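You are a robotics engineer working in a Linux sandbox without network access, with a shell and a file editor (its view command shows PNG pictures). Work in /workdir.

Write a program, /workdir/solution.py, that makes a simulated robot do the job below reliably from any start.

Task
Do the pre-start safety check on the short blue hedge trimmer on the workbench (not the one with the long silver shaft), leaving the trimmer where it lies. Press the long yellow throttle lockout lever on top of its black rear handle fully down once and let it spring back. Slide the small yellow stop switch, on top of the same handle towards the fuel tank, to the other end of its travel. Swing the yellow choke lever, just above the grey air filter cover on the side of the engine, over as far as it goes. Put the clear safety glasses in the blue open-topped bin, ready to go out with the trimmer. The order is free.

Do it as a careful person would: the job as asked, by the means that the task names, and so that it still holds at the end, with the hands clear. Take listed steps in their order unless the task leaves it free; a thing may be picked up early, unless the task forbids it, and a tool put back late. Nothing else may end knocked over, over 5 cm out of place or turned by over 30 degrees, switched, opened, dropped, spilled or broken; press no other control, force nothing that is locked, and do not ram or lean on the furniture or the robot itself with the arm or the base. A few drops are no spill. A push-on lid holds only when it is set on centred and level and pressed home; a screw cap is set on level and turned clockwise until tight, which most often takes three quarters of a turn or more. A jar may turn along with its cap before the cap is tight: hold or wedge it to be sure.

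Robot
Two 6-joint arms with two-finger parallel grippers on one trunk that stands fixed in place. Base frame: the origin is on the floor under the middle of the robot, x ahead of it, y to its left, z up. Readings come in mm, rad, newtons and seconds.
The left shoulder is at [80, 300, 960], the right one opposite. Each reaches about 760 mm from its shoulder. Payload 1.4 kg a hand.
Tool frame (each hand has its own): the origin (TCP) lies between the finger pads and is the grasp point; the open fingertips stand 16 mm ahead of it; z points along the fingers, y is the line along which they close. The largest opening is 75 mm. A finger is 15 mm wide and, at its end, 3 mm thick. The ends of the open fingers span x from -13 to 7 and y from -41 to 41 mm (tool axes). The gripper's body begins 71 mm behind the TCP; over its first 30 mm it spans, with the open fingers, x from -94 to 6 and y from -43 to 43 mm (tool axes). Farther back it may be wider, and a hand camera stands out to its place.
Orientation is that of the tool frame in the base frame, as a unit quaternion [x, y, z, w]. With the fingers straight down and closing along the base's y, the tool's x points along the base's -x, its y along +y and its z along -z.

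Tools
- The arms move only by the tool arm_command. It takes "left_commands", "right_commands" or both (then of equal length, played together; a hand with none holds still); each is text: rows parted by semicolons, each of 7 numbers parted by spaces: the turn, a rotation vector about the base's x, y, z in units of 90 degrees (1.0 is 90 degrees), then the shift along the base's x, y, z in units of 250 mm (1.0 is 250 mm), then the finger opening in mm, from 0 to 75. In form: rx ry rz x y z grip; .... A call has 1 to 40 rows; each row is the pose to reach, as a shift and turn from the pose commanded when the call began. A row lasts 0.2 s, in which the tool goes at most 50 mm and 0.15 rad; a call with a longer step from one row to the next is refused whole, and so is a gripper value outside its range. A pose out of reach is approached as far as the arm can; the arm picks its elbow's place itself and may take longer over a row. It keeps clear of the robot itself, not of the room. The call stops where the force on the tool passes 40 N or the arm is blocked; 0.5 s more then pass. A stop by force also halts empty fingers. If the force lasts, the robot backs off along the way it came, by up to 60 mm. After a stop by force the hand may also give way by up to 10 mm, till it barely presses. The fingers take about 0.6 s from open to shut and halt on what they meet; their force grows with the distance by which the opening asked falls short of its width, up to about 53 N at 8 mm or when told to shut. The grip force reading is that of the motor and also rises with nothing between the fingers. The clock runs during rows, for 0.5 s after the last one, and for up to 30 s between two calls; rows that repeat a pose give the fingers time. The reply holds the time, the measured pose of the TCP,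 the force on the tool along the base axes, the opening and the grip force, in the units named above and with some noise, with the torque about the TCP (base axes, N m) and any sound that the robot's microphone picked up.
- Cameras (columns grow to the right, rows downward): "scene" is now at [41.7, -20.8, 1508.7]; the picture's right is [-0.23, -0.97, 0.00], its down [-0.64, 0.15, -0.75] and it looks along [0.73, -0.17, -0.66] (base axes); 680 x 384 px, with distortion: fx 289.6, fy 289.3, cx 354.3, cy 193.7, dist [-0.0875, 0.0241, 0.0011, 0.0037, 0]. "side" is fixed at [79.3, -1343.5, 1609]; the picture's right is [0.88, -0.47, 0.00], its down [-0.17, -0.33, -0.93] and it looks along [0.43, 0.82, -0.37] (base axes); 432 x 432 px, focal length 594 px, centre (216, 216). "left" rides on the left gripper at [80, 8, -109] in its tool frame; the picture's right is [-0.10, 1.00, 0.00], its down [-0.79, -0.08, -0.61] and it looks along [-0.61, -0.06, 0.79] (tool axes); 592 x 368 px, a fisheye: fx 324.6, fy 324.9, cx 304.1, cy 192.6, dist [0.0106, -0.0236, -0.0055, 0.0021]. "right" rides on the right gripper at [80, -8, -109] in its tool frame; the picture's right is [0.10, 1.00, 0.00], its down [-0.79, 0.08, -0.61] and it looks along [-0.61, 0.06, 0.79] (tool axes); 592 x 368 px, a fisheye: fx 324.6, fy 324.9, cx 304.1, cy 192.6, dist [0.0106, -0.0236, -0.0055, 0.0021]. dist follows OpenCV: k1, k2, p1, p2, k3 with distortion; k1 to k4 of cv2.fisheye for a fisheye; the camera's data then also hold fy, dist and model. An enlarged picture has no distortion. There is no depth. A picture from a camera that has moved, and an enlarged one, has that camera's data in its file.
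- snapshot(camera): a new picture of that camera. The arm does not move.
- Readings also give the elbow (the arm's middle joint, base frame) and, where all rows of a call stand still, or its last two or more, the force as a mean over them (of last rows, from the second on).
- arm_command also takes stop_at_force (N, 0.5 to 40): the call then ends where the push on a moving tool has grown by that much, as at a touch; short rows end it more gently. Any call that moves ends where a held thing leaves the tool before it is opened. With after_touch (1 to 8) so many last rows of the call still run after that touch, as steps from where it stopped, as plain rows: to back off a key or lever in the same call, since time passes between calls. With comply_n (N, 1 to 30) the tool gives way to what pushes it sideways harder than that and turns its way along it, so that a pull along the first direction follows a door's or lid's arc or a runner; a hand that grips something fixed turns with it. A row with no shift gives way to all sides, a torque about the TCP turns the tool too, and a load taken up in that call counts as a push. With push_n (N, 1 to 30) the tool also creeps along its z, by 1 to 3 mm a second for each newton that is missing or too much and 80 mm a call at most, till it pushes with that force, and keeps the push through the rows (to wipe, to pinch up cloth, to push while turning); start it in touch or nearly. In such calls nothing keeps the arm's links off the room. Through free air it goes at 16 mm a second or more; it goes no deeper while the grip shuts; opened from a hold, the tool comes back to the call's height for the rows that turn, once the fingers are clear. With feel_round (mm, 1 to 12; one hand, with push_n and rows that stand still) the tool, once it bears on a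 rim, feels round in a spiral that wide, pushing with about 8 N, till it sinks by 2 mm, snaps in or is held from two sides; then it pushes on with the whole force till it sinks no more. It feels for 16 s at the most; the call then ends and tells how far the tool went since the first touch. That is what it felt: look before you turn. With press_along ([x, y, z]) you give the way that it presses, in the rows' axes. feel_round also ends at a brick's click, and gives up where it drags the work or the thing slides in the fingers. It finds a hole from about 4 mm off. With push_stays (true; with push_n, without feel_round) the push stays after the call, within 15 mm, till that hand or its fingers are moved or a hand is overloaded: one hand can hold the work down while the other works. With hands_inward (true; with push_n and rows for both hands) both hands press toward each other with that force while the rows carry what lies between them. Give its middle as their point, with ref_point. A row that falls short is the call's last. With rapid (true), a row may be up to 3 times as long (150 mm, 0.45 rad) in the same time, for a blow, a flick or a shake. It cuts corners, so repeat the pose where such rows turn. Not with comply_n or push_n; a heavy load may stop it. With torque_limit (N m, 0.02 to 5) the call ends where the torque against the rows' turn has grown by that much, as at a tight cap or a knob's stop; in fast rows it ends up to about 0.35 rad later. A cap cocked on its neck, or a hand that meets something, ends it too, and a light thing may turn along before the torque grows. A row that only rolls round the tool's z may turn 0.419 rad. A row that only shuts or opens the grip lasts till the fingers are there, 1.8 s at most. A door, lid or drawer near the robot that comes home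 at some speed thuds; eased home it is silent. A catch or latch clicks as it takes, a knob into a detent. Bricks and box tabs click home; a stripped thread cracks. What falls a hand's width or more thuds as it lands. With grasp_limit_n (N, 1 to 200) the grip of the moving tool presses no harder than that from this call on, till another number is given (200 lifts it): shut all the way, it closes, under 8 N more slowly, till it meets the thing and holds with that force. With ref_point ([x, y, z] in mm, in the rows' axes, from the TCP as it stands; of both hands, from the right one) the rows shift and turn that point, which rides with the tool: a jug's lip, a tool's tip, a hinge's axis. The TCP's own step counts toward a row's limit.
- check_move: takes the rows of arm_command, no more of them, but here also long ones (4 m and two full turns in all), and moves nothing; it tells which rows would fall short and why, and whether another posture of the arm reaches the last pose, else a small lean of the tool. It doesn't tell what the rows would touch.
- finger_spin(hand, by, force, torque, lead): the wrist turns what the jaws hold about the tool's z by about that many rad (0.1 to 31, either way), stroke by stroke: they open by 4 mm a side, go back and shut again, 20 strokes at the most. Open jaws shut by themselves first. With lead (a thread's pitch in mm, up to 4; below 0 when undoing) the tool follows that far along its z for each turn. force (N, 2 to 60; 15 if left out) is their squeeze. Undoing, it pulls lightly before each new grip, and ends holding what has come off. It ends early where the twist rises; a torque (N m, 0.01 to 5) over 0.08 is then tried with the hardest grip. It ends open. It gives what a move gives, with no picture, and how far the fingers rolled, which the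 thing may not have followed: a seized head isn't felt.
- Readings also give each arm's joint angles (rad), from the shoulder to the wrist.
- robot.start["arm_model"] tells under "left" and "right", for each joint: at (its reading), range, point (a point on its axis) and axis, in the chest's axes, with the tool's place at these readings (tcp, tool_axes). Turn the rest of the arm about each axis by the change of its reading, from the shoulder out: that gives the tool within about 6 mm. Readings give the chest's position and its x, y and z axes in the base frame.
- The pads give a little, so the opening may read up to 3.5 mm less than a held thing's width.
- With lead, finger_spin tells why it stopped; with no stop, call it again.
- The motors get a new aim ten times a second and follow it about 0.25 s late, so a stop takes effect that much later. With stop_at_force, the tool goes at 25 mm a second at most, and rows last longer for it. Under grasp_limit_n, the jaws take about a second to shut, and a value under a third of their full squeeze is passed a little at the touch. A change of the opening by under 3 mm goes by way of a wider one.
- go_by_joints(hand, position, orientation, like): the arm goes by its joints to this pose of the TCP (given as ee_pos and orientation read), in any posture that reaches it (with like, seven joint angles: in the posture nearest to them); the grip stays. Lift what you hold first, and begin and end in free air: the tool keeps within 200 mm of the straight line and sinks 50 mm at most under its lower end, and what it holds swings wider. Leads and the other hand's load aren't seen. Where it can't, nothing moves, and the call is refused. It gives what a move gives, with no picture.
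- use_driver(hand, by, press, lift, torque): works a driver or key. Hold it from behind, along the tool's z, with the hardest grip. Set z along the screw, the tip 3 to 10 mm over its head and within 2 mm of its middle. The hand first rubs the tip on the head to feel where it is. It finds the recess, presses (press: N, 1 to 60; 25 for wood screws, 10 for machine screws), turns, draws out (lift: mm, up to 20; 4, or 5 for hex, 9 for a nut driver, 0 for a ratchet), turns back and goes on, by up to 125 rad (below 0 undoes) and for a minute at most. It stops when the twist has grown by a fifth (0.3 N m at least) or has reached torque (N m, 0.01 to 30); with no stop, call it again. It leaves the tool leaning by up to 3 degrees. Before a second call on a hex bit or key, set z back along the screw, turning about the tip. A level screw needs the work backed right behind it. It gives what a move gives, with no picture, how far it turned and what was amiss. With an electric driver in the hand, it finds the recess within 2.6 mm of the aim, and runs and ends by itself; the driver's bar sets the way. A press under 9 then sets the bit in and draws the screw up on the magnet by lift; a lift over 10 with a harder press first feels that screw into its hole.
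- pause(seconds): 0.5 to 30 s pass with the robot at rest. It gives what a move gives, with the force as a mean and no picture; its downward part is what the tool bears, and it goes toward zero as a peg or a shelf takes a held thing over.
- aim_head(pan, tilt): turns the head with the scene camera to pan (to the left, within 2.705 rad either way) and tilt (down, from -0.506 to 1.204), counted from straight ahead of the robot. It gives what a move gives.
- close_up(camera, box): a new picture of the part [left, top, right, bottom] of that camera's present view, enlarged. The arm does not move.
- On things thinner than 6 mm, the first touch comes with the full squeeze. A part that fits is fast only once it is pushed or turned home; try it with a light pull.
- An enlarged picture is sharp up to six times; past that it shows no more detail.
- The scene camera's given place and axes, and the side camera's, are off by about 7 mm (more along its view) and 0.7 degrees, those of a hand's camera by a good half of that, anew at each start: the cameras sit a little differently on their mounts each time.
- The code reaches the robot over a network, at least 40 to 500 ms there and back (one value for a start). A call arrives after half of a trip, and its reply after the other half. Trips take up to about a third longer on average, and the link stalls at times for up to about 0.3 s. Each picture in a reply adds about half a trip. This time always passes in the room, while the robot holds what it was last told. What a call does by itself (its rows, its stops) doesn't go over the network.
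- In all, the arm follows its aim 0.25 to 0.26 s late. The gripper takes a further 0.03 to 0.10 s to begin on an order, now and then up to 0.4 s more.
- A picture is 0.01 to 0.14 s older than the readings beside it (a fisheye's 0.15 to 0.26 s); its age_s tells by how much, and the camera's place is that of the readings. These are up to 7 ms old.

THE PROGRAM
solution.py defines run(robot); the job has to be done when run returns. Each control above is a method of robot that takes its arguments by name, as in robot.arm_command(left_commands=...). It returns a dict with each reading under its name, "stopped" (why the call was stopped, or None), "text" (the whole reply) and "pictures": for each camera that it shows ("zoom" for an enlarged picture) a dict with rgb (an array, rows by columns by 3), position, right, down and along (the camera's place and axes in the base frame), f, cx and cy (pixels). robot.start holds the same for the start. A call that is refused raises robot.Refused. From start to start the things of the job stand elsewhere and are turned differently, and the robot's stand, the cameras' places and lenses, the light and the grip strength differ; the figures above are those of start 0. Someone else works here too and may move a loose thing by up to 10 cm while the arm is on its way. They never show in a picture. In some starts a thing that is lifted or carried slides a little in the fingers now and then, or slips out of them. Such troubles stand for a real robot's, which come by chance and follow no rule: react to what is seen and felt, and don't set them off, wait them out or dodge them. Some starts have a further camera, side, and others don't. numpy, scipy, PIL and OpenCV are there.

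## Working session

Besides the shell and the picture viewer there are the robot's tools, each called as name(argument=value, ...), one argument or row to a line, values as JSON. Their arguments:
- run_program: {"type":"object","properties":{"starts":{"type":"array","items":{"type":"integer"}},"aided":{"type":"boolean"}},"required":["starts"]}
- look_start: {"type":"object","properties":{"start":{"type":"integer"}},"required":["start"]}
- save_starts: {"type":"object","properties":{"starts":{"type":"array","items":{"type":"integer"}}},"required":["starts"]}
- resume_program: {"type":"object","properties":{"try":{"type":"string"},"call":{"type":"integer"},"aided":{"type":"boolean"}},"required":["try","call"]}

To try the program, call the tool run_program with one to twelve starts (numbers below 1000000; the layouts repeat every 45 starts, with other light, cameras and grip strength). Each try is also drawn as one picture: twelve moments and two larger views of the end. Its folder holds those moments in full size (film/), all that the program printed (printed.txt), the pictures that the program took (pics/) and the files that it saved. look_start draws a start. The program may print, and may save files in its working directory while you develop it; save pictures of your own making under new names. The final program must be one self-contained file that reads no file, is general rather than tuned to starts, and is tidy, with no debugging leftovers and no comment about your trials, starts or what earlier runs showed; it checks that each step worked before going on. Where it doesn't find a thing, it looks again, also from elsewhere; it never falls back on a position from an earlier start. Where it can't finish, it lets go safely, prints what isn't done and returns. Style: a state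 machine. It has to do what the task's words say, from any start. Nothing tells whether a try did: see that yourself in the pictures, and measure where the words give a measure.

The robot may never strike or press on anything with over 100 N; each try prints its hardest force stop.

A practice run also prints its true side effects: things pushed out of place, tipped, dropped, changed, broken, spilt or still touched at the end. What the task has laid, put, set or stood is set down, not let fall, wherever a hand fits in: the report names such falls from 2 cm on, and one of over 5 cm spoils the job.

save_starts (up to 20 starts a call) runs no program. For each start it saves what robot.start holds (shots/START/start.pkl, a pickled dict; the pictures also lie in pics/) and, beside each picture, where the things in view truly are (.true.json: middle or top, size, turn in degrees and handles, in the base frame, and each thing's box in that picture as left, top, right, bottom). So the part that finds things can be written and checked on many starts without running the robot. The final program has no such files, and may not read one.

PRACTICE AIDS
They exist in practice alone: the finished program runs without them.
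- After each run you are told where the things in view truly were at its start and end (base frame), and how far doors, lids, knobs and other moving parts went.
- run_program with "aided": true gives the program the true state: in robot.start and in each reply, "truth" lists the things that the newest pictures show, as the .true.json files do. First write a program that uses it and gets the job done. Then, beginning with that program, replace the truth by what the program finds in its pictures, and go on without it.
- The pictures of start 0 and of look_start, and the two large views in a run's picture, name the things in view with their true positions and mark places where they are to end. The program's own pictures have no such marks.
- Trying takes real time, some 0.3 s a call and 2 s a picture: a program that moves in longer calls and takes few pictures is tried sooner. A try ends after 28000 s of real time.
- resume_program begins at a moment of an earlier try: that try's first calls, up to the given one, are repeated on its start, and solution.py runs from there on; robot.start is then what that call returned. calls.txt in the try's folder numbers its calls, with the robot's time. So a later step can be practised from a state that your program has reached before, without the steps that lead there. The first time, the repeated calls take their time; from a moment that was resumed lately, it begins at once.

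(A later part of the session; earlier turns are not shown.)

```bash
cd /workdir/dev; sed -n '/TASK glasses 1/,/^pinch/p' ../runs/073_start626/notes.txt | cut -c1-70 | tr '\n' '|' | sed 's/  */ /g'; python3 lg.py 073_start626 2 3 4 58 59 60
```

```text
TASK glasses 1| L1 b 0.97/0.94 [ 557 -374 917] 49| L2 g 0.71 rest 0 [345 -95 920] 93| L3 g 0.58 up [0.04 0.02 1. ] hid 0.0 LOST [344 -95 920] 92| L4 g 0.58 rest 90 [636 -93 939] -3| L5 g 0.37 up [-0.03 0.07 -1. ] hid 1.0 LOST [ 587 -115 962] 166| L6 g 0.47 rest -90 [ 597 -165 955] -2| L7 g 0.35 up [ 0.01 -0.1 1. ] hid 1.0 LOST [ 562 -110 916] -7| L8 g 0.46 rest 180 [ 586 -113 963] 166| L9 g 0.36 up [ 0.1 -0.99 0.09] hid 1.0 LOST [588 -46 948] 170| L10 g 0.42 rest 0 LOST [ 560 -103 918] -10| L11 g 0.46 rest 90 [ 553 -111 936] 164| L12 g 0.40 up [ 0.09 -0.99 0.1 ] hid 1.0 LOST [589 -47 946] 170| L13 g 0.50 rest -90 [ 600 -165 959] -2| L14 g 0.40 up [-0.02 -0.09 1. ] hid 1.0 LOST [ 558 -109 917] -6| L15 g 0.46 rest 180 [ 864 -431 969] -21| L16 g 0.32 up [ 0. 0.02 -1. ] hid 0.0 LOST [ 883 -424 969] 168| L17 g 0.38 rest 0 LOST [ 653 -569 921] -35| L18 g 0.44 rest 90 LOST [ 470 -436 946] 140| L19 g 0.45 rest -90 [ 513 -372 946] 141| L20 g 0.34 up [-0.04 -0.99 0.12] hid 0.0 LOST [ 534 -387 946] 142| L21 g 0.40 rest 180 LOST [ 731 -555 959] -36| L22 g 0.42 rest 0 LOST [762 53 919] 17| L23 g 0.38 rest 90 LOST [508 270 941] 50| L24 g 0.31 rest -90 LOST [560 107 952] 30| L25 g 0.46 rest 180 [679 360 964] -99| L26 g 0.27 up [-0.01 -0.07 -1. ] hid 1.0 LOST [640 362 960] 86| L27 g 0.43 rest 0 LOST [1013 -454 916] -16| L28 g 0.45 rest 90 [ 798 -461 941] 152| L29 g 0.34 up [-0.06 1. -0. ] hid 0.0 LOST [ 833 -479 944] 148| L30 g 0.43 rest -90 LOST [ 867 -494 962] -23| L31 g 0.35 rest 180 LOST [ 857 -486 964] 156| L32 g 0.42 rest 0 LOST [701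 185 921] -6| L33 g 0.35 rest 90 LOST [510 271 940] 52| L34 g 0.35 rest -90 LOST [572 234 947] 28| L35 g 0.37 rest 180 LOST [594 259 966] -140| L36 g 0.27 rest 0 LOST [ 268 -585 922] 119| L37 g 0.42 rest 90 LOST [ 409 -1010 945] -70| L38 g 0.46 rest -90 [ 346 -1060 948] -69| L39 g 0.36 up [ 0.04 -1. 0.01] hid 0.0 LOST [ 417 -1018 958] 11| L40 g 0.19 rest 180 LOST [ 346 -1042 963] 118| L41 g 0.32 rest 0 LOST [272 864 915] -110| L42 g 0.42 rest 90 LOST [315 796 946] -111| L43 g 0.37 rest -90 LOST [240 823 953] -114| L44 g 0.23 rest 180 LOST [ 356 1010 961] 67| L45 g 0.39 rest 0 LOST [1007 -819 921] -77| L46 g 0.48 rest 90 [1036 -806 942] 115| L47 g 0.42 up [0.03 1. 0.01] hid 0.0 LOST [1065 -831 941] 143| L48 g 0.50 rest -90 [ 674 -496 942] 141| L49 g 0.31 up [ 0.02 1. -0.05] hid 0.0 LOST [ 604 -536 936] 139| L50 g 0.46 rest 180 [1119 -754 958] -118| L51 g 0.40 up [-0.07 -0.07 -1. ] hid 0.0 LOST [1121 -768 963] -91| L52 g 0.53 rest 0 [1119 545 919] -97| L53 g 0.39 up [ 0.03 -0.06 1. ] hid 0.0 LOST [1124 528 918] -90| L54 g 0.42 rest 90 LOST [1093 671 939] 31| L55 g 0.42 rest -90 LOST [1095 581 954] 35| L56 g 0.37 rest 180 LOST [629 336 961] 79| travel right 17 [221. 276. 342. 210.]|shift right [ 1.2 3.3 -1. ]| travel right 13 [245. 86. 201. 220.]| L57 t 80/85 j=30/5 tip=[-237 -274 265] gap=50 -0.0 -0.0 0.0|correct right [-5.2 -0.5 0.1] [-33. -1. 3.]| travel right 4 [160. 120. 123. 205.]| L58 g 0.85 rest 0 j=10/4 tip=[-71 76 160] gap=75| L59 g 0.83 up [-0.02 0.01 1. ] hid 0.0 [ 341 -101 920] 91|edge -208.0 0.29|pinch False 2 4|(1184, 2040, 3)
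```

View /workdir/dev/v.png

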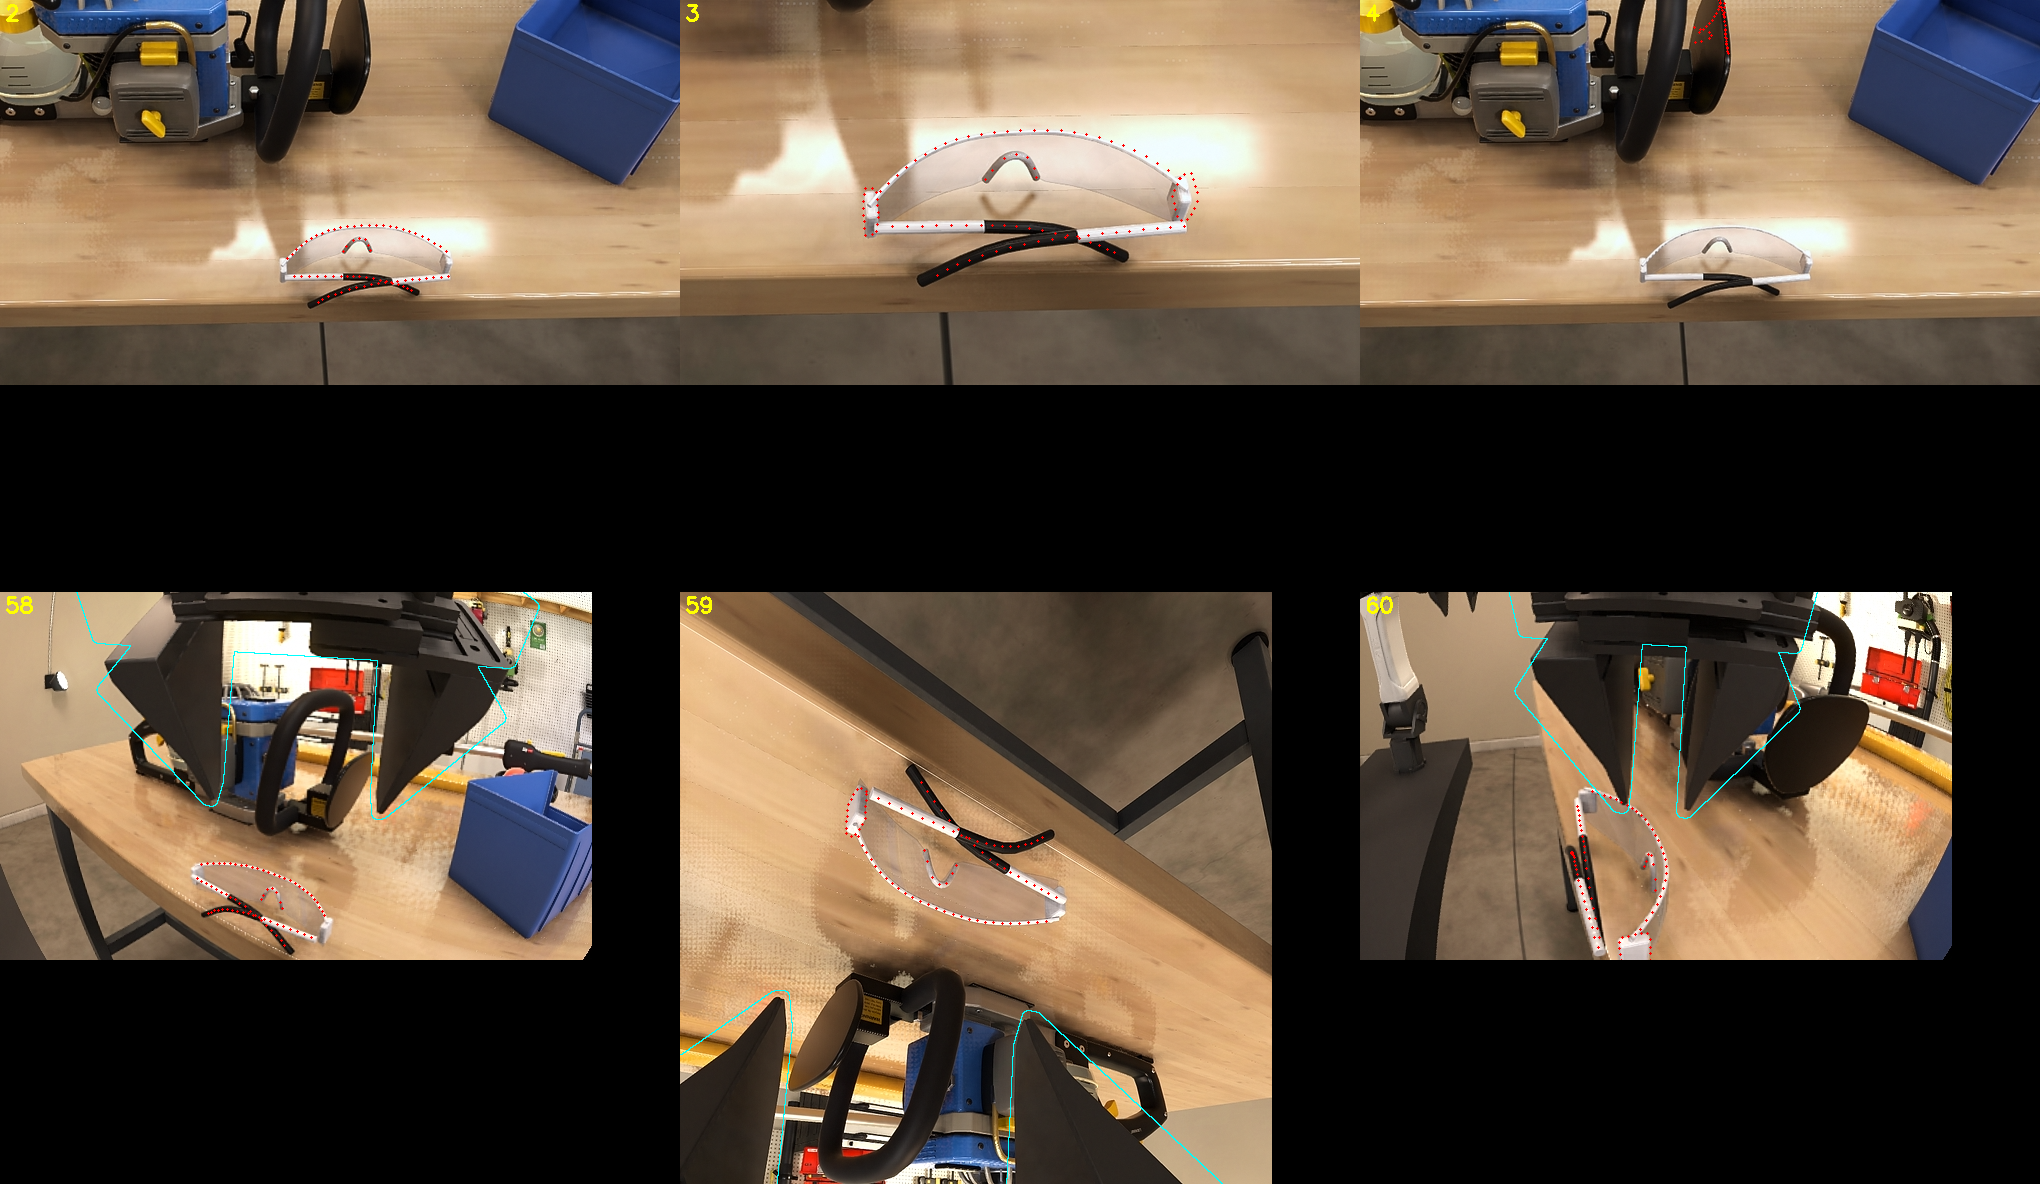

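run_program(
  starts=[653,654,658,660,661,666,674,698,719,699],
  aided=true,
)

```text
start 653: the program ran to its end; ended at 294 s after 148 calls; force stops 0; side effects: safety glasses was let fall 4 cm into its place; picture: runs/074_start653/film.png
truly, at the start (base frame, mm): short hedge trimmer throttle lockout lever middle [740.0, 298.0, 1046.0], turned to -0.0 degrees (shut 0.0, open 9.0); short hedge trimmer stop switch middle [740.0, 239.0, 1065.0], slid to -0.0 (shut 0.0, open 11.0); short hedge trimmer choke lever middle [678.0, 27.0, 1065.0], turned to 0.0 degrees (shut 0.0, open 45.0); safety glasses middle [552.0, -105.0, 941.0], turned 73.0 degrees; parts bin middle [773.0, -396.0, 982.0], turned 109.0 degrees; safety glasses left temple middle [522.0, -100.0, 947.0], turned to -0.0 degrees (shut 0.0, open 88.0); safety glasses right temple middle [531.0, -94.0, 947.0], turned to 0.0 degrees (shut 0.0, open 88.0); short hedge trimmer throttle trigger middle [740.0, 260.0, 1012.0], turned to -0.0 degrees (shut 0.0, open 22.0); short hedge trimmer primer bulb middle [682.0, 86.0, 995.0], slid to -0.0 (shut 0.0, open 6.0); short hedge trimmer filter cover knob middle [636.0, 33.0, 1023.0], turned to 0.0 degrees (shut 0.0, open 90.0); short hedge trimmer air filter cover middle [651.0, 33.0, 1024.0], turned to 0.0 degrees (shut 0.0, open 100.0); short hedge trimmer fuel cap middle [740.0, 158.0, 1062.0], turned -90.0 degrees; short hedge trimmer starter handle middle [695.0, 123.0, 1123.0], slid to -0.0 (shut 0.0, open 450.0); short hedge trimmer spark plug boot middle [705.0, -42.0, 1036.0], turned to -0.0 degrees (shut 0.0, open 38.0); short hedge trimmer middle [742.0, 114.0, 1024.0], turned -90.0 degrees
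truly, at the end (base frame, mm): short hedge trimmer throttle lockout lever middle [740.0, 298.0, 1046.0], turned to -0.0 degrees (shut 0.0, open 9.0); short hedge trimmer stop switch middle [740.0, 228.0, 1067.0], slid to 11.0 (shut 0.0, open 11.0); short hedge trimmer choke lever middle [670.0, 34.0, 1065.0], turned to 45.0 degrees (shut 0.0, open 45.0); safety glasses middle [806.0, -391.0, 945.0], turned -159.0 degrees; parts bin middle [773.0, -396.0, 982.0], turned 109.0 degrees
truly, parts that move: short hedge trimmer throttle lockout lever turns from 0 (shut) to 9 (open) degrees: -0 at the start, -0 to 9 on the way, -0 at the end; short hedge trimmer stop switch slides from 0 (shut) to 11 (open) mm: -0 at the start, -0 to 11 on the way, 11 at the end; short hedge trimmer choke lever turns from 0 (shut) to 45 (open) degrees: 0 at the start, 0 to 45 on the way, 45 at the end; safety glasses left temple turns from 0 (shut) to 88 (open) degrees: -0 at the start, -0 to 1.6 on the way, 0 at the end; safety glasses right temple turns from 0 (shut) to 88 (open) degrees: 0 at the start, 0 to 2 on the way, -0 at the end; short hedge trimmer throttle trigger turns from 0 (shut) to 22 (open) degrees: -0 at the start, -0 to -0 on the way, -0 at the end; short hedge trimmer primer bulb slides from 0 (shut) to 6 (open) mm: -0 at the start, -0 to -0 on the way, -0 at the end; short hedge trimmer filter cover knob turns from 0 (shut) to 90 (open) degrees: 0 at the start, 0 to 0 on the way, 0 at the end
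The whole job is done.

start 654: the program ran to its end; ended at 205 s after 117 calls; force stops 0; side effects: none; picture: runs/074_start654/film.png
truly, at the start (base frame, mm): short hedge trimmer throttle lockout lever middle [690.0, 263.0, 1046.0], turned to -0.0 degrees (shut 0.0, open 9.0); short hedge trimmer choke lever middle [628.0, -8.0, 1065.0], turned to 0.0 degrees (shut 0.0, open 45.0); safety glasses middle [494.0, -108.0, 941.0], turned -97.0 degrees; parts bin middle [714.0, -461.0, 982.0], turned -15.0 degrees; safety glasses right temple middle [517.0, -115.0, 947.0], turned to -0.0 degrees (shut 0.0, open 88.0); safety glasses left temple middle [525.0, -107.0, 947.0], turned to -0.0 degrees (shut 0.0, open 88.0); short hedge trimmer throttle trigger middle [690.0, 225.0, 1012.0], turned to -0.0 degrees (shut 0.0, open 22.0); short hedge trimmer primer bulb middle [632.0, 51.0, 995.0], slid to -0.0 (shut 0.0, open 6.0); short hedge trimmer spark plug boot middle [655.0, -77.0, 1036.0], turned to -0.0 degrees (shut 0.0, open 38.0); short hedge trimmer filter cover knob middle [586.0, -2.0, 1023.0], turned to 0.0 degrees (shut 0.0, open 90.0); short hedge trimmer air filter cover middle [601.0, -2.0, 1024.0], turned to 0.0 degrees (shut 0.0, open 100.0); short hedge trimmer fuel cap middle [690.0, 123.0, 1062.0], turned -90.0 degrees; short hedge trimmer starter handle middle [645.0, 88.0, 1123.0], slid to -0.0 (shut 0.0, open 450.0); short hedge trimmer middle [692.0, 79.0, 1024.0], turned -90.0 degrees
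truly, at the end (base frame, mm): short hedge trimmer throttle lockout lever middle [690.0, 263.0, 1046.0], turned to -0.0 degrees (shut 0.0, open 9.0); short hedge trimmer stop switch middle [690.0, 193.0, 1067.0], slid to 11.0 (shut 0.0, open 11.0); short hedge trimmer choke lever middle [620.0, -1.0, 1065.0], turned to 45.0 degrees (shut 0.0, open 45.0); safety glasses middle [716.0, -509.0, 944.0], turned -60.0 degrees; parts bin middle [714.0, -461.0, 982.0], turned -15.0 degrees
truly, parts that move: short hedge trimmer throttle lockout lever turns from 0 (shut) to 9 (open) degrees: -0 at the start, -0 to 9 on the way, -0 at the end; short hedge trimmer choke lever turns from 0 (shut) to 45 (open) degrees: 0 at the start, 0 to 45 on the way, 45 at the end; safety glasses right temple turns from 0 (shut) to 88 (open) degrees: -0 at the start, -0 to -0 on the way, -0 at the end; safety glasses left temple turns from 0 (shut) to 88 (open) degrees: -0 at the start, -0 to -0 on the way, -0 at the end; short hedge trimmer throttle trigger turns from 0 (shut) to 22 (open) degrees: -0 at the start, -0 to -0 on the way, -0 at the end; short hedge trimmer primer bulb slides from 0 (shut) to 6 (open) mm: -0 at the start, -0 to -0 on the way, -0 at the end; short hedge trimmer spark plug boot turns from 0 (shut) to 38 (open) degrees: -0 at the start, -0 to -0 on the way, -0 at the end; short hedge trimmer filter cover knob turns from 0 (shut) to 90 (open) degrees: 0 at the start, 0 to 0 on the way, 0 at the end
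The whole job is done.

start 658: the program ran to its end; ended at 296 s after 143 calls; force stops 0; side effects: none; picture: runs/074_start658/film.png
truly, at the start (base frame, mm): short hedge trimmer throttle lockout lever middle [740.0, 337.0, 1046.0], turned to -0.0 degrees (shut 0.0, open 9.0); short hedge trimmer stop switch middle [740.0, 278.0, 1065.0], slid to -0.0 (shut 0.0, open 11.0); short hedge trimmer choke lever middle [678.0, 66.0, 1065.0], turned to 0.0 degrees (shut 0.0, open 45.0); safety glasses middle [566.0, -120.0, 941.0], turned -116.0 degrees; parts bin middle [727.0, -383.0, 982.0], turned 157.0 degrees; safety glasses right temple middle [586.0, -135.0, 947.0], turned to -0.0 degrees (shut 0.0, open 88.0); safety glasses left temple middle [596.0, -130.0, 947.0], turned to -0.0 degrees (shut 0.0, open 88.0); short hedge trimmer primer bulb middle [682.0, 125.0, 995.0], slid to -0.0 (shut 0.0, open 6.0); short hedge trimmer filter cover knob middle [636.0, 72.0, 1023.0], turned to 0.0 degrees (shut 0.0, open 90.0); short hedge trimmer throttle trigger middle [740.0, 299.0, 1012.0], turned to -0.0 degrees (shut 0.0, open 22.0); short hedge trimmer air filter cover middle [651.0, 72.0, 1024.0], turned to 0.0 degrees (shut 0.0, open 100.0); short hedge trimmer fuel cap middle [740.0, 197.0, 1062.0], turned -90.0 degrees; short hedge trimmer starter handle middle [695.0, 162.0, 1123.0], slid to -0.0 (shut 0.0, open 450.0); short hedge trimmer middle [742.0, 153.0, 1024.0], turned -90.0 degrees
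truly, at the end (base frame, mm): short hedge trimmer throttle lockout lever middle [740.0, 337.0, 1046.0], turned to -0.0 degrees (shut 0.0, open 9.0); short hedge trimmer stop switch middle [740.0, 267.0, 1067.0], slid to 11.0 (shut 0.0, open 11.0); short hedge trimmer choke lever middle [670.0, 73.0, 1065.0], turned to 45.0 degrees (shut 0.0, open 45.0); safety glasses middle [738.0, -406.0, 945.0], turned -112.0 degrees; parts bin middle [727.0, -383.0, 982.0], turned 157.0 degrees
truly, parts that move: short hedge trimmer throttle lockout lever turns from 0 (shut) to 9 (open) degrees: -0 at the start, -0 to 9 on the way, -0 at the end; short hedge trimmer stop switch slides from 0 (shut) to 11 (open) mm: -0 at the start, -0 to 11 on the way, 11 at the end; short hedge trimmer choke lever turns from 0 (shut) to 45 (open) degrees: 0 at the start, 0 to 45 on the way, 45 at the end; safety glasses right temple turns from 0 (shut) to 88 (open) degrees: -0 at the start, -0 to 0.1 on the way, -0 at the end; safety glasses left temple turns from 0 (shut) to 88 (open) degrees: -0 at the start, -0 to 0.4 on the way, -0 at the end; short hedge trimmer primer bulb slides from 0 (shut) to 6 (open) mm: -0 at the start, -0 to -0 on the way, -0 at the end; short hedge trimmer filter cover knob turns from 0 (shut) to 90 (open) degrees: 0 at the start, 0 to 0 on the way, 0 at the end; short hedge trimmer throttle trigger turns from 0 (shut) to 22 (open) degrees: -0 at the start, -0 to -0 on the way, -0 at the end
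The whole job is done.

start 660: the program ran to its end; ended at 262 s after 142 calls; force stops 0; side effects: none; picture: runs/074_start660/film.png
truly, at the start (base frame, mm): short hedge trimmer throttle lockout lever middle [690.0, 381.0, 1046.0], turned to -0.0 degrees (shut 0.0, open 9.0); short hedge trimmer stop switch middle [690.0, 322.0, 1065.0], slid to -0.0 (shut 0.0, open 11.0); short hedge trimmer choke lever middle [628.0, 110.0, 1065.0], turned to 0.0 degrees (shut 0.0, open 45.0); safety glasses middle [513.0, -75.0, 941.0], turned 61.0 degrees; parts bin middle [703.0, -361.0, 982.0], turned -156.0 degrees; safety glasses left temple middle [484.0, -64.0, 947.0], turned to -0.0 degrees (shut 0.0, open 88.0); safety glasses right temple middle [494.0, -59.0, 947.0], turned to 0.0 degrees (shut 0.0, open 88.0); short hedge trimmer primer bulb middle [632.0, 169.0, 995.0], slid to -0.0 (shut 0.0, open 6.0); short hedge trimmer filter cover knob middle [586.0, 116.0, 1023.0], turned to 0.0 degrees (shut 0.0, open 90.0); short hedge trimmer air filter cover middle [601.0, 116.0, 1024.0], turned to 0.0 degrees (shut 0.0, open 100.0); short hedge trimmer throttle trigger middle [690.0, 343.0, 1012.0], turned to -0.0 degrees (shut 0.0, open 22.0); short hedge trimmer fuel cap middle [690.0, 241.0, 1062.0], turned -90.0 degrees; short hedge trimmer starter handle middle [645.0, 206.0, 1123.0], slid to -0.0 (shut 0.0, open 450.0); short hedge trimmer middle [692.0, 197.0, 1024.0], turned -90.0 degrees; short hedge trimmer spark plug boot middle [655.0, 41.0, 1036.0], turned to -0.0 degrees (shut 0.0, open 38.0)
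truly, at the end (base frame, mm): short hedge trimmer throttle lockout lever middle [690.0, 381.0, 1046.0], turned to -0.0 degrees (shut 0.0, open 9.0); short hedge trimmer stop switch middle [690.0, 311.0, 1067.0], slid to 11.0 (shut 0.0, open 11.0); short hedge trimmer choke lever middle [620.0, 117.0, 1065.0], turned to 45.0 degrees (shut 0.0, open 45.0); safety glasses middle [718.0, -353.0, 945.0], turned 157.0 degrees; parts bin middle [703.0, -361.0, 982.0], turned -156.0 degrees
truly, parts that move: short hedge trimmer throttle lockout lever turns from 0 (shut) to 9 (open) degrees: -0 at the start, -0 to 9 on the way, -0 at the end; short hedge trimmer stop switch slides from 0 (shut) to 11 (open) mm: -0 at the start, -0 to 11 on the way, 11 at the end; short hedge trimmer choke lever turns from 0 (shut) to 45 (open) degrees: 0 at the start, 0 to 45 on the way, 45 at the end; safety glasses left temple turns from 0 (shut) to 88 (open) degrees: -0 at the start, -0 to 0.1 on the way, 0 at the end; safety glasses right temple turns from 0 (shut) to 88 (open) degrees: 0 at the start, 0 to 0 on the way, -0 at the end; short hedge trimmer primer bulb slides from 0 (shut) to 6 (open) mm: -0 at the start, -0 to -0 on the way, -0 at the end; short hedge trimmer filter cover knob turns from 0 (shut) to 90 (open) degrees: 0 at the start, 0 to 0 on the way, 0 at the end; short hedge trimmer air filter cover turns from 0 (shut) to 100 (open) degrees: 0 at the start, 0 to 0 on the way, 0 at the end
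The whole job is done.

start 661: the program ran to its end; ended at 201 s after 119 calls; force stops 0; side effects: none; picture: runs/074_start661/film.png
truly, at the start (base frame, mm): short hedge trimmer throttle lockout lever middle [740.0, 143.0, 1046.0], turned to -0.0 degrees (shut 0.0, open 9.0); short hedge trimmer stop switch middle [740.0, 84.0, 1065.0], slid to -0.0 (shut 0.0, open 11.0); short hedge trimmer choke lever middle [678.0, -128.0, 1065.0], turned to 0.0 degrees (shut 0.0, open 45.0); safety glasses middle [557.0, -389.0, 941.0], turned -103.0 degrees; parts bin middle [734.0, -474.0, 982.0], turned -173.0 degrees; safety glasses right temple middle [579.0, -399.0, 947.0], turned to -0.0 degrees (shut 0.0, open 88.0); safety glasses left temple middle [588.0, -392.0, 947.0], turned to -0.0 degrees (shut 0.0, open 88.0); short hedge trimmer filter cover knob middle [636.0, -122.0, 1023.0], turned to 0.0 degrees (shut 0.0, open 90.0); short hedge trimmer air filter cover middle [651.0, -122.0, 1024.0], turned to 0.0 degrees (shut 0.0, open 100.0); short hedge trimmer spark plug boot middle [705.0, -197.0, 1036.0], turned to -0.0 degrees (shut 0.0, open 38.0); short hedge trimmer primer bulb middle [682.0, -69.0, 995.0], slid to -0.0 (shut 0.0, open 6.0); short hedge trimmer throttle trigger middle [740.0, 105.0, 1012.0], turned to -0.0 degrees (shut 0.0, open 22.0); short hedge trimmer middle [742.0, -41.0, 1024.0], turned -90.0 degrees
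truly, at the end (base frame, mm): short hedge trimmer throttle lockout lever middle [740.0, 143.0, 1046.0], turned to -0.0 degrees (shut 0.0, open 9.0); short hedge trimmer stop switch middle [740.0, 73.0, 1067.0], slid to 11.0 (shut 0.0, open 11.0); short hedge trimmer choke lever middle [670.0, -121.0, 1065.0], turned to 45.0 degrees (shut 0.0, open 45.0); safety glasses middle [733.0, -493.0, 944.0], turned -46.0 degrees; parts bin middle [734.0, -474.0, 982.0], turned -173.0 degrees
truly, parts that move: short hedge trimmer throttle lockout lever turns from 0 (shut) to 9 (open) degrees: -0 at the start, -0 to 9 on the way, -0 at the end; short hedge trimmer stop switch slides from 0 (shut) to 11 (open) mm: -0 at the start, -0 to 11 on the way, 11 at the end; short hedge trimmer choke lever turns from 0 (shut) to 45 (open) degrees: 0 at the start, 0 to 45 on the way, 45 at the end; safety glasses right temple turns from 0 (shut) to 88 (open) degrees: -0 at the start, -0 to 0.7 on the way, -0 at the end; safety glasses left temple turns from 0 (shut) to 88 (open) degrees: -0 at the start, -0 to -0 on the way, -0 at the end; short hedge trimmer filter cover knob turns from 0 (shut) to 90 (open) degrees: 0 at the start, 0 to 0 on the way, 0 at the end; short hedge trimmer air filter cover turns from 0 (shut) to 100 (open) degrees: 0 at the start, 0 to 0 on the way, 0 at the end; short hedge trimmer spark plug boot turns from 0 (shut) to 38 (open) degrees: -0 at the start, -0 to -0 on the way, -0 at the end
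The whole job is done.

start 666: the program ran to its end; ended at 299 s after 155 calls; force stops 0; side effects: none; picture: runs/074_start666/film.png
truly, at the start (base frame, mm): short hedge trimmer throttle lockout lever middle [740.0, 338.0, 1046.0], turned to -0.0 degrees (shut 0.0, open 9.0); short hedge trimmer choke lever middle [678.0, 67.0, 1065.0], turned to 0.0 degrees (shut 0.0, open 45.0); safety glasses middle [549.0, 10.0, 941.0], turned 103.0 degrees; parts bin middle [751.0, -378.0, 982.0], turned -146.0 degrees; safety glasses right temple middle [525.0, 9.0, 947.0], turned to -0.0 degrees (shut 0.0, open 88.0); safety glasses left temple middle [520.0, -1.0, 947.0], turned to 0.0 degrees (shut 0.0, open 88.0); short hedge trimmer primer bulb middle [682.0, 126.0, 995.0], slid to -0.0 (shut 0.0, open 6.0); short hedge trimmer filter cover knob middle [636.0, 73.0, 1023.0], turned to 0.0 degrees (shut 0.0, open 90.0); short hedge trimmer throttle trigger middle [740.0, 300.0, 1012.0], turned to -0.0 degrees (shut 0.0, open 22.0); short hedge trimmer air filter cover middle [651.0, 73.0, 1024.0], turned to 0.0 degrees (shut 0.0, open 100.0); short hedge trimmer fuel cap middle [740.0, 198.0, 1062.0], turned -90.0 degrees; short hedge trimmer starter handle middle [695.0, 163.0, 1123.0], slid to -0.0 (shut 0.0, open 450.0); short hedge trimmer middle [742.0, 154.0, 1024.0], turned -90.0 degrees
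truly, at the end (base frame, mm): short hedge trimmer throttle lockout lever middle [740.0, 338.0, 1046.0], turned to -0.0 degrees (shut 0.0, open 9.0); short hedge trimmer stop switch middle [740.0, 268.0, 1067.0], slid to 11.0 (shut 0.0, open 11.0); short hedge trimmer choke lever middle [670.0, 74.0, 1065.0], turned to 45.0 degrees (shut 0.0, open 45.0); safety glasses middle [724.0, -337.0, 944.0], turned 174.0 degrees; parts bin middle [752.0, -377.0, 982.0], turned -147.0 degrees
truly, parts that move: short hedge trimmer throttle lockout lever turns from 0 (shut) to 9 (open) degrees: -0 at the start, -0 to 9 on the way, -0 at the end; short hedge trimmer choke lever turns from 0 (shut) to 45 (open) degrees: 0 at the start, 0 to 45 on the way, 45 at the end; safety glasses right temple turns from 0 (shut) to 88 (open) degrees: -0 at the start, -0 to 1.8 on the way, -0 at the end; safety glasses left temple turns from 0 (shut) to 88 (open) degrees: 0 at the start, 0 to 1.3 on the way, -0 at the end; short hedge trimmer primer bulb slides from 0 (shut) to 6 (open) mm: -0 at the start, -0 to -0 on the way, -0 at the end; short hedge trimmer filter cover knob turns from 0 (shut) to 90 (open) degrees: 0 at the start, 0 to 0 on the way, 0 at the end; short hedge trimmer throttle trigger turns from 0 (shut) to 22 (open) degrees: -0 at the start, -0 to -0 on the way, -0 at the end; short hedge trimmer air filter cover turns from 0 (shut) to 100 (open) degrees: 0 at the start, 0 to 0 on the way, 0 at the end
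The whole job is done.

start 674: the program ran to its end; ended at 314 s after 148 calls; force stops 0; side effects: none; picture: runs/074_start674/film.png
truly, at the start (base frame, mm): short hedge trimmer throttle lockout lever middle [733.0, 320.0, 1046.0], turned to -0.0 degrees (shut 0.0, open 9.0); short hedge trimmer stop switch middle [733.0, 261.0, 1065.0], slid to -0.0 (shut 0.0, open 11.0); short hedge trimmer choke lever middle [671.0, 49.0, 1065.0], turned to 0.0 degrees (shut 0.0, open 45.0); safety glasses middle [711.0, -202.0, 941.0], turned -169.0 degrees; parts bin middle [716.0, -388.0, 982.0], turned 6.0 degrees; safety glasses right temple middle [712.0, -226.0, 947.0], turned to -0.0 degrees (shut 0.0, open 88.0); safety glasses left temple middle [722.0, -231.0, 947.0], turned to -0.0 degrees (shut 0.0, open 88.0); short hedge trimmer primer bulb middle [675.0, 108.0, 995.0], slid to -0.0 (shut 0.0, open 6.0); short hedge trimmer throttle trigger middle [733.0, 282.0, 1012.0], turned to -0.0 degrees (shut 0.0, open 22.0); short hedge trimmer filter cover knob middle [629.0, 55.0, 1023.0], turned to 0.0 degrees (shut 0.0, open 90.0); short hedge trimmer air filter cover middle [644.0, 55.0, 1024.0], turned to 0.0 degrees (shut 0.0, open 100.0); short hedge trimmer fuel cap middle [733.0, 180.0, 1062.0], turned -90.0 degrees; short hedge trimmer starter handle middle [688.0, 145.0, 1123.0], slid to -0.0 (shut 0.0, open 450.0); short hedge trimmer middle [735.0, 136.0, 1024.0], turned -90.0 degrees; short hedge trimmer spark plug boot middle [698.0, -20.0, 1036.0], turned to -0.0 degrees (shut 0.0, open 38.0)
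truly, at the end (base frame, mm): short hedge trimmer throttle lockout lever middle [733.0, 320.0, 1046.0], turned to -0.0 degrees (shut 0.0, open 9.0); short hedge trimmer stop switch middle [733.0, 250.0, 1067.0], slid to 11.0 (shut 0.0, open 11.0); short hedge trimmer choke lever middle [663.0, 56.0, 1065.0], turned to 45.0 degrees (shut 0.0, open 45.0); safety glasses middle [728.0, -413.0, 944.0], turned -76.0 degrees; parts bin middle [716.0, -388.0, 982.0], turned 6.0 degrees
truly, parts that move: short hedge trimmer throttle lockout lever turns from 0 (shut) to 9 (open) degrees: -0 at the start, -0 to 9 on the way, -0 at the end; short hedge trimmer stop switch slides from 0 (shut) to 11 (open) mm: -0 at the start, -0 to 11 on the way, 11 at the end; short hedge trimmer choke lever turns from 0 (shut) to 45 (open) degrees: 0 at the start, 0 to 45 on the way, 45 at the end; safety glasses right temple turns from 0 (shut) to 88 (open) degrees: -0 at the start, -0 to 1.2 on the way, -0 at the end; safety glasses left temple turns from 0 (shut) to 88 (open) degrees: -0 at the start, -0 to 0.6 on the way, -0 at the end; short hedge trimmer primer bulb slides from 0 (shut) to 6 (open) mm: -0 at the start, -0 to -0 on the way, -0 at the end; short hedge trimmer throttle trigger turns from 0 (shut) to 22 (open) degrees: -0 at the start, -0 to -0 on the way, -0 at the end; short hedge trimmer filter cover knob turns from 0 (shut) to 90 (open) degrees: 0 at the start, 0 to 0 on the way, 0 at the end
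The whole job is done.

start 698: the program ran to its end; ended at 421 s after 175 calls; force stops 0; side effects: safety glasses was let fall 4 cm into its place; picture: runs/074_start698/film.png
truly, at the start (base frame, mm): short hedge trimmer throttle lockout lever middle [740.0, 298.0, 1046.0], turned to -0.0 degrees (shut 0.0, open 9.0); short hedge trimmer stop switch middle [740.0, 239.0, 1065.0], slid to -0.0 (shut 0.0, open 11.0); short hedge trimmer choke lever middle [678.0, 27.0, 1065.0], turned to 0.0 degrees (shut 0.0, open 45.0); safety glasses middle [552.0, -105.0, 941.0], turned 73.0 degrees; parts bin middle [773.0, -396.0, 982.0], turned 109.0 degrees; safety glasses left temple middle [522.0, -100.0, 947.0], turned to -0.0 degrees (shut 0.0, open 88.0); safety glasses right temple middle [531.0, -94.0, 947.0], turned to 0.0 degrees (shut 0.0, open 88.0); short hedge trimmer throttle trigger middle [740.0, 260.0, 1012.0], turned to -0.0 degrees (shut 0.0, open 22.0); short hedge trimmer primer bulb middle [682.0, 86.0, 995.0], slid to -0.0 (shut 0.0, open 6.0); short hedge trimmer filter cover knob middle [636.0, 33.0, 1023.0], turned to 0.0 degrees (shut 0.0, open 90.0); short hedge trimmer air filter cover middle [651.0, 33.0, 1024.0], turned to 0.0 degrees (shut 0.0, open 100.0); short hedge trimmer fuel cap middle [740.0, 158.0, 1062.0], turned -90.0 degrees; short hedge trimmer starter handle middle [695.0, 123.0, 1123.0], slid to -0.0 (shut 0.0, open 450.0); short hedge trimmer spark plug boot middle [705.0, -42.0, 1036.0], turned to -0.0 degrees (shut 0.0, open 38.0); short hedge trimmer middle [742.0, 114.0, 1024.0], turned -90.0 degrees
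truly, at the end (base frame, mm): short hedge trimmer throttle lockout lever middle [740.0, 298.0, 1046.0], turned to -0.0 degrees (shut 0.0, open 9.0); short hedge trimmer stop switch middle [740.0, 228.0, 1067.0], slid to 11.0 (shut 0.0, open 11.0); short hedge trimmer choke lever middle [670.0, 34.0, 1065.0], turned to 45.0 degrees (shut 0.0, open 45.0); safety glasses middle [788.0, -417.0, 944.0], turned 8.0 degrees; parts bin middle [773.0, -396.0, 982.0], turned 109.0 degrees
truly, parts that move: short hedge trimmer throttle lockout lever turns from 0 (shut) to 9 (open) degrees: -0 at the start, -0 to 9 on the way, -0 at the end; short hedge trimmer stop switch slides from 0 (shut) to 11 (open) mm: -0 at the start, -0 to 11 on the way, 11 at the end; short hedge trimmer choke lever turns from 0 (shut) to 45 (open) degrees: 0 at the start, 0 to 45 on the way, 45 at the end; safety glasses left temple turns from 0 (shut) to 88 (open) degrees: -0 at the start, -0 to 1.2 on the way, -0 at the end; safety glasses right temple turns from 0 (shut) to 88 (open) degrees: 0 at the start, 0 to 0.2 on the way, -0 at the end; short hedge trimmer throttle trigger turns from 0 (shut) to 22 (open) degrees: -0 at the start, -0 to -0 on the way, -0 at the end; short hedge trimmer primer bulb slides from 0 (shut) to 6 (open) mm: -0 at the start, -0 to -0 on the way, -0 at the end; short hedge trimmer filter cover knob turns from 0 (shut) to 90 (open) degrees: 0 at the start, 0 to 0 on the way, 0 at the end
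The whole job is done.

start 719: the program ran to its end; ended at 257 s after 146 calls; force stops 0; side effects: safety glasses was let fall 4 cm into its place; picture: runs/074_start719/film.png
truly, at the start (base frame, mm): short hedge trimmer throttle lockout lever middle [733.0, 320.0, 1046.0], turned to -0.0 degrees (shut 0.0, open 9.0); short hedge trimmer choke lever middle [671.0, 49.0, 1065.0], turned to 0.0 degrees (shut 0.0, open 45.0); safety glasses middle [711.0, -202.0, 941.0], turned -169.0 degrees; parts bin middle [716.0, -388.0, 982.0], turned 6.0 degrees; safety glasses right temple middle [712.0, -226.0, 947.0], turned to -0.0 degrees (shut 0.0, open 88.0); safety glasses left temple middle [722.0, -231.0, 947.0], turned to -0.0 degrees (shut 0.0, open 88.0); short hedge trimmer primer bulb middle [675.0, 108.0, 995.0], slid to -0.0 (shut 0.0, open 6.0); short hedge trimmer throttle trigger middle [733.0, 282.0, 1012.0], turned to -0.0 degrees (shut 0.0, open 22.0); short hedge trimmer filter cover knob middle [629.0, 55.0, 1023.0], turned to 0.0 degrees (shut 0.0, open 90.0); short hedge trimmer air filter cover middle [644.0, 55.0, 1024.0], turned to 0.0 degrees (shut 0.0, open 100.0); short hedge trimmer fuel cap middle [733.0, 180.0, 1062.0], turned -90.0 degrees; short hedge trimmer starter handle middle [688.0, 145.0, 1123.0], slid to -0.0 (shut 0.0, open 450.0); short hedge trimmer middle [735.0, 136.0, 1024.0], turned -90.0 degrees; short hedge trimmer spark plug boot middle [698.0, -20.0, 1036.0], turned to -0.0 degrees (shut 0.0, open 38.0)
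truly, at the end (base frame, mm): short hedge trimmer throttle lockout lever middle [733.0, 320.0, 1046.0], turned to -0.0 degrees (shut 0.0, open 9.0); short hedge trimmer stop switch middle [733.0, 250.0, 1067.0], slid to 11.0 (shut 0.0, open 11.0); short hedge trimmer choke lever middle [663.0, 56.0, 1065.0], turned to 45.0 degrees (shut 0.0, open 45.0); safety glasses middle [735.0, -388.0, 945.0], turned -91.0 degrees; parts bin middle [716.0, -388.0, 982.0], turned 6.0 degrees
truly, parts that move: short hedge trimmer throttle lockout lever turns from 0 (shut) to 9 (open) degrees: -0 at the start, -0 to 9 on the way, -0 at the end; short hedge trimmer choke lever turns from 0 (shut) to 45 (open) degrees: 0 at the start, 0 to 45 on the way, 45 at the end; safety glasses right temple turns from 0 (shut) to 88 (open) degrees: -0 at the start, -0 to 0.2 on the way, -0 at the end; safety glasses left temple turns from 0 (shut) to 88 (open) degrees: -0 at the start, -0 to 0.1 on the way, -0 at the end; short hedge trimmer primer bulb slides from 0 (shut) to 6 (open) mm: -0 at the start, -0 to -0 on the way, -0 at the end; short hedge trimmer throttle trigger turns from 0 (shut) to 22 (open) degrees: -0 at the start, -0 to -0 on the way, -0 at the end; short hedge trimmer filter cover knob turns from 0 (shut) to 90 (open) degrees: 0 at the start, 0 to 0 on the way, 0 at the end; short hedge trimmer air filter cover turns from 0 (shut) to 100 (open) degrees: 0 at the start, 0 to 0 on the way, -0 at the end
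The whole job is done.

start 699: the program ran to its end; ended at 180 s after 112 calls; force stops 0; side effects: none; picture: runs/074_start699/film.png
truly, at the start (base frame, mm): short hedge trimmer throttle lockout lever middle [690.0, 263.0, 1046.0], turned to -0.0 degrees (shut 0.0, open 9.0); short hedge trimmer stop switch middle [690.0, 204.0, 1065.0], slid to -0.0 (shut 0.0, open 11.0); short hedge trimmer choke lever middle [628.0, -8.0, 1065.0], turned to 0.0 degrees (shut 0.0, open 45.0); safety glasses middle [494.0, -108.0, 941.0], turned -97.0 degrees; parts bin middle [714.0, -461.0, 982.0], turned -15.0 degrees; safety glasses right temple middle [517.0, -115.0, 947.0], turned to -0.0 degrees (shut 0.0, open 88.0); safety glasses left temple middle [525.0, -107.0, 947.0], turned to -0.0 degrees (shut 0.0, open 88.0); short hedge trimmer throttle trigger middle [690.0, 225.0, 1012.0], turned to -0.0 degrees (shut 0.0, open 22.0); short hedge trimmer primer bulb middle [632.0, 51.0, 995.0], slid to -0.0 (shut 0.0, open 6.0); short hedge trimmer spark plug boot middle [655.0, -77.0, 1036.0], turned to -0.0 degrees (shut 0.0, open 38.0); short hedge trimmer filter cover knob middle [586.0, -2.0, 1023.0], turned to 0.0 degrees (shut 0.0, open 90.0); short hedge trimmer fuel cap middle [690.0, 123.0, 1062.0], turned -90.0 degrees; short hedge trimmer air filter cover middle [601.0, -2.0, 1024.0], turned to 0.0 degrees (shut 0.0, open 100.0); short hedge trimmer starter handle middle [645.0, 88.0, 1123.0], slid to -0.0 (shut 0.0, open 450.0); short hedge trimmer middle [692.0, 79.0, 1024.0], turned -90.0 degrees
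truly, at the end (base frame, mm): short hedge trimmer throttle lockout lever middle [690.0, 263.0, 1046.0], turned to -0.0 degrees (shut 0.0, open 9.0); short hedge trimmer stop switch middle [690.0, 193.0, 1067.0], slid to 11.0 (shut 0.0, open 11.0); short hedge trimmer choke lever middle [620.0, -1.0, 1065.0], turned to 45.0 degrees (shut 0.0, open 45.0); safety glasses middle [718.0, -505.0, 944.0], turned -63.0 degrees; parts bin middle [714.0, -461.0, 982.0], turned -15.0 degrees
truly, parts that move: short hedge trimmer throttle lockout lever turns from 0 (shut) to 9 (open) degrees: -0 at the start, -0 to 9 on the way, -0 at the end; short hedge trimmer stop switch slides from 0 (shut) to 11 (open) mm: -0 at the start, -0 to 11 on the way, 11 at the end; short hedge trimmer choke lever turns from 0 (shut) to 45 (open) degrees: 0 at the start, 0 to 45 on the way, 45 at the end; safety glasses right temple turns from 0 (shut) to 88 (open) degrees: -0 at the start, -0 to 0.7 on the way, -0 at the end; safety glasses left temple turns from 0 (shut) to 88 (open) degrees: -0 at the start, -0 to -0 on the way, -0 at the end; short hedge trimmer throttle trigger turns from 0 (shut) to 22 (open) degrees: -0 at the start, -0 to -0 on the way, -0 at the end; short hedge trimmer primer bulb slides from 0 (shut) to 6 (open) mm: -0 at the start, -0 to -0 on the way, -0 at the end; short hedge trimmer spark plug boot turns from 0 (shut) to 38 (open) degrees: -0 at the start, -0 to -0 on the way, -0 at the end
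The whole job is done.
```

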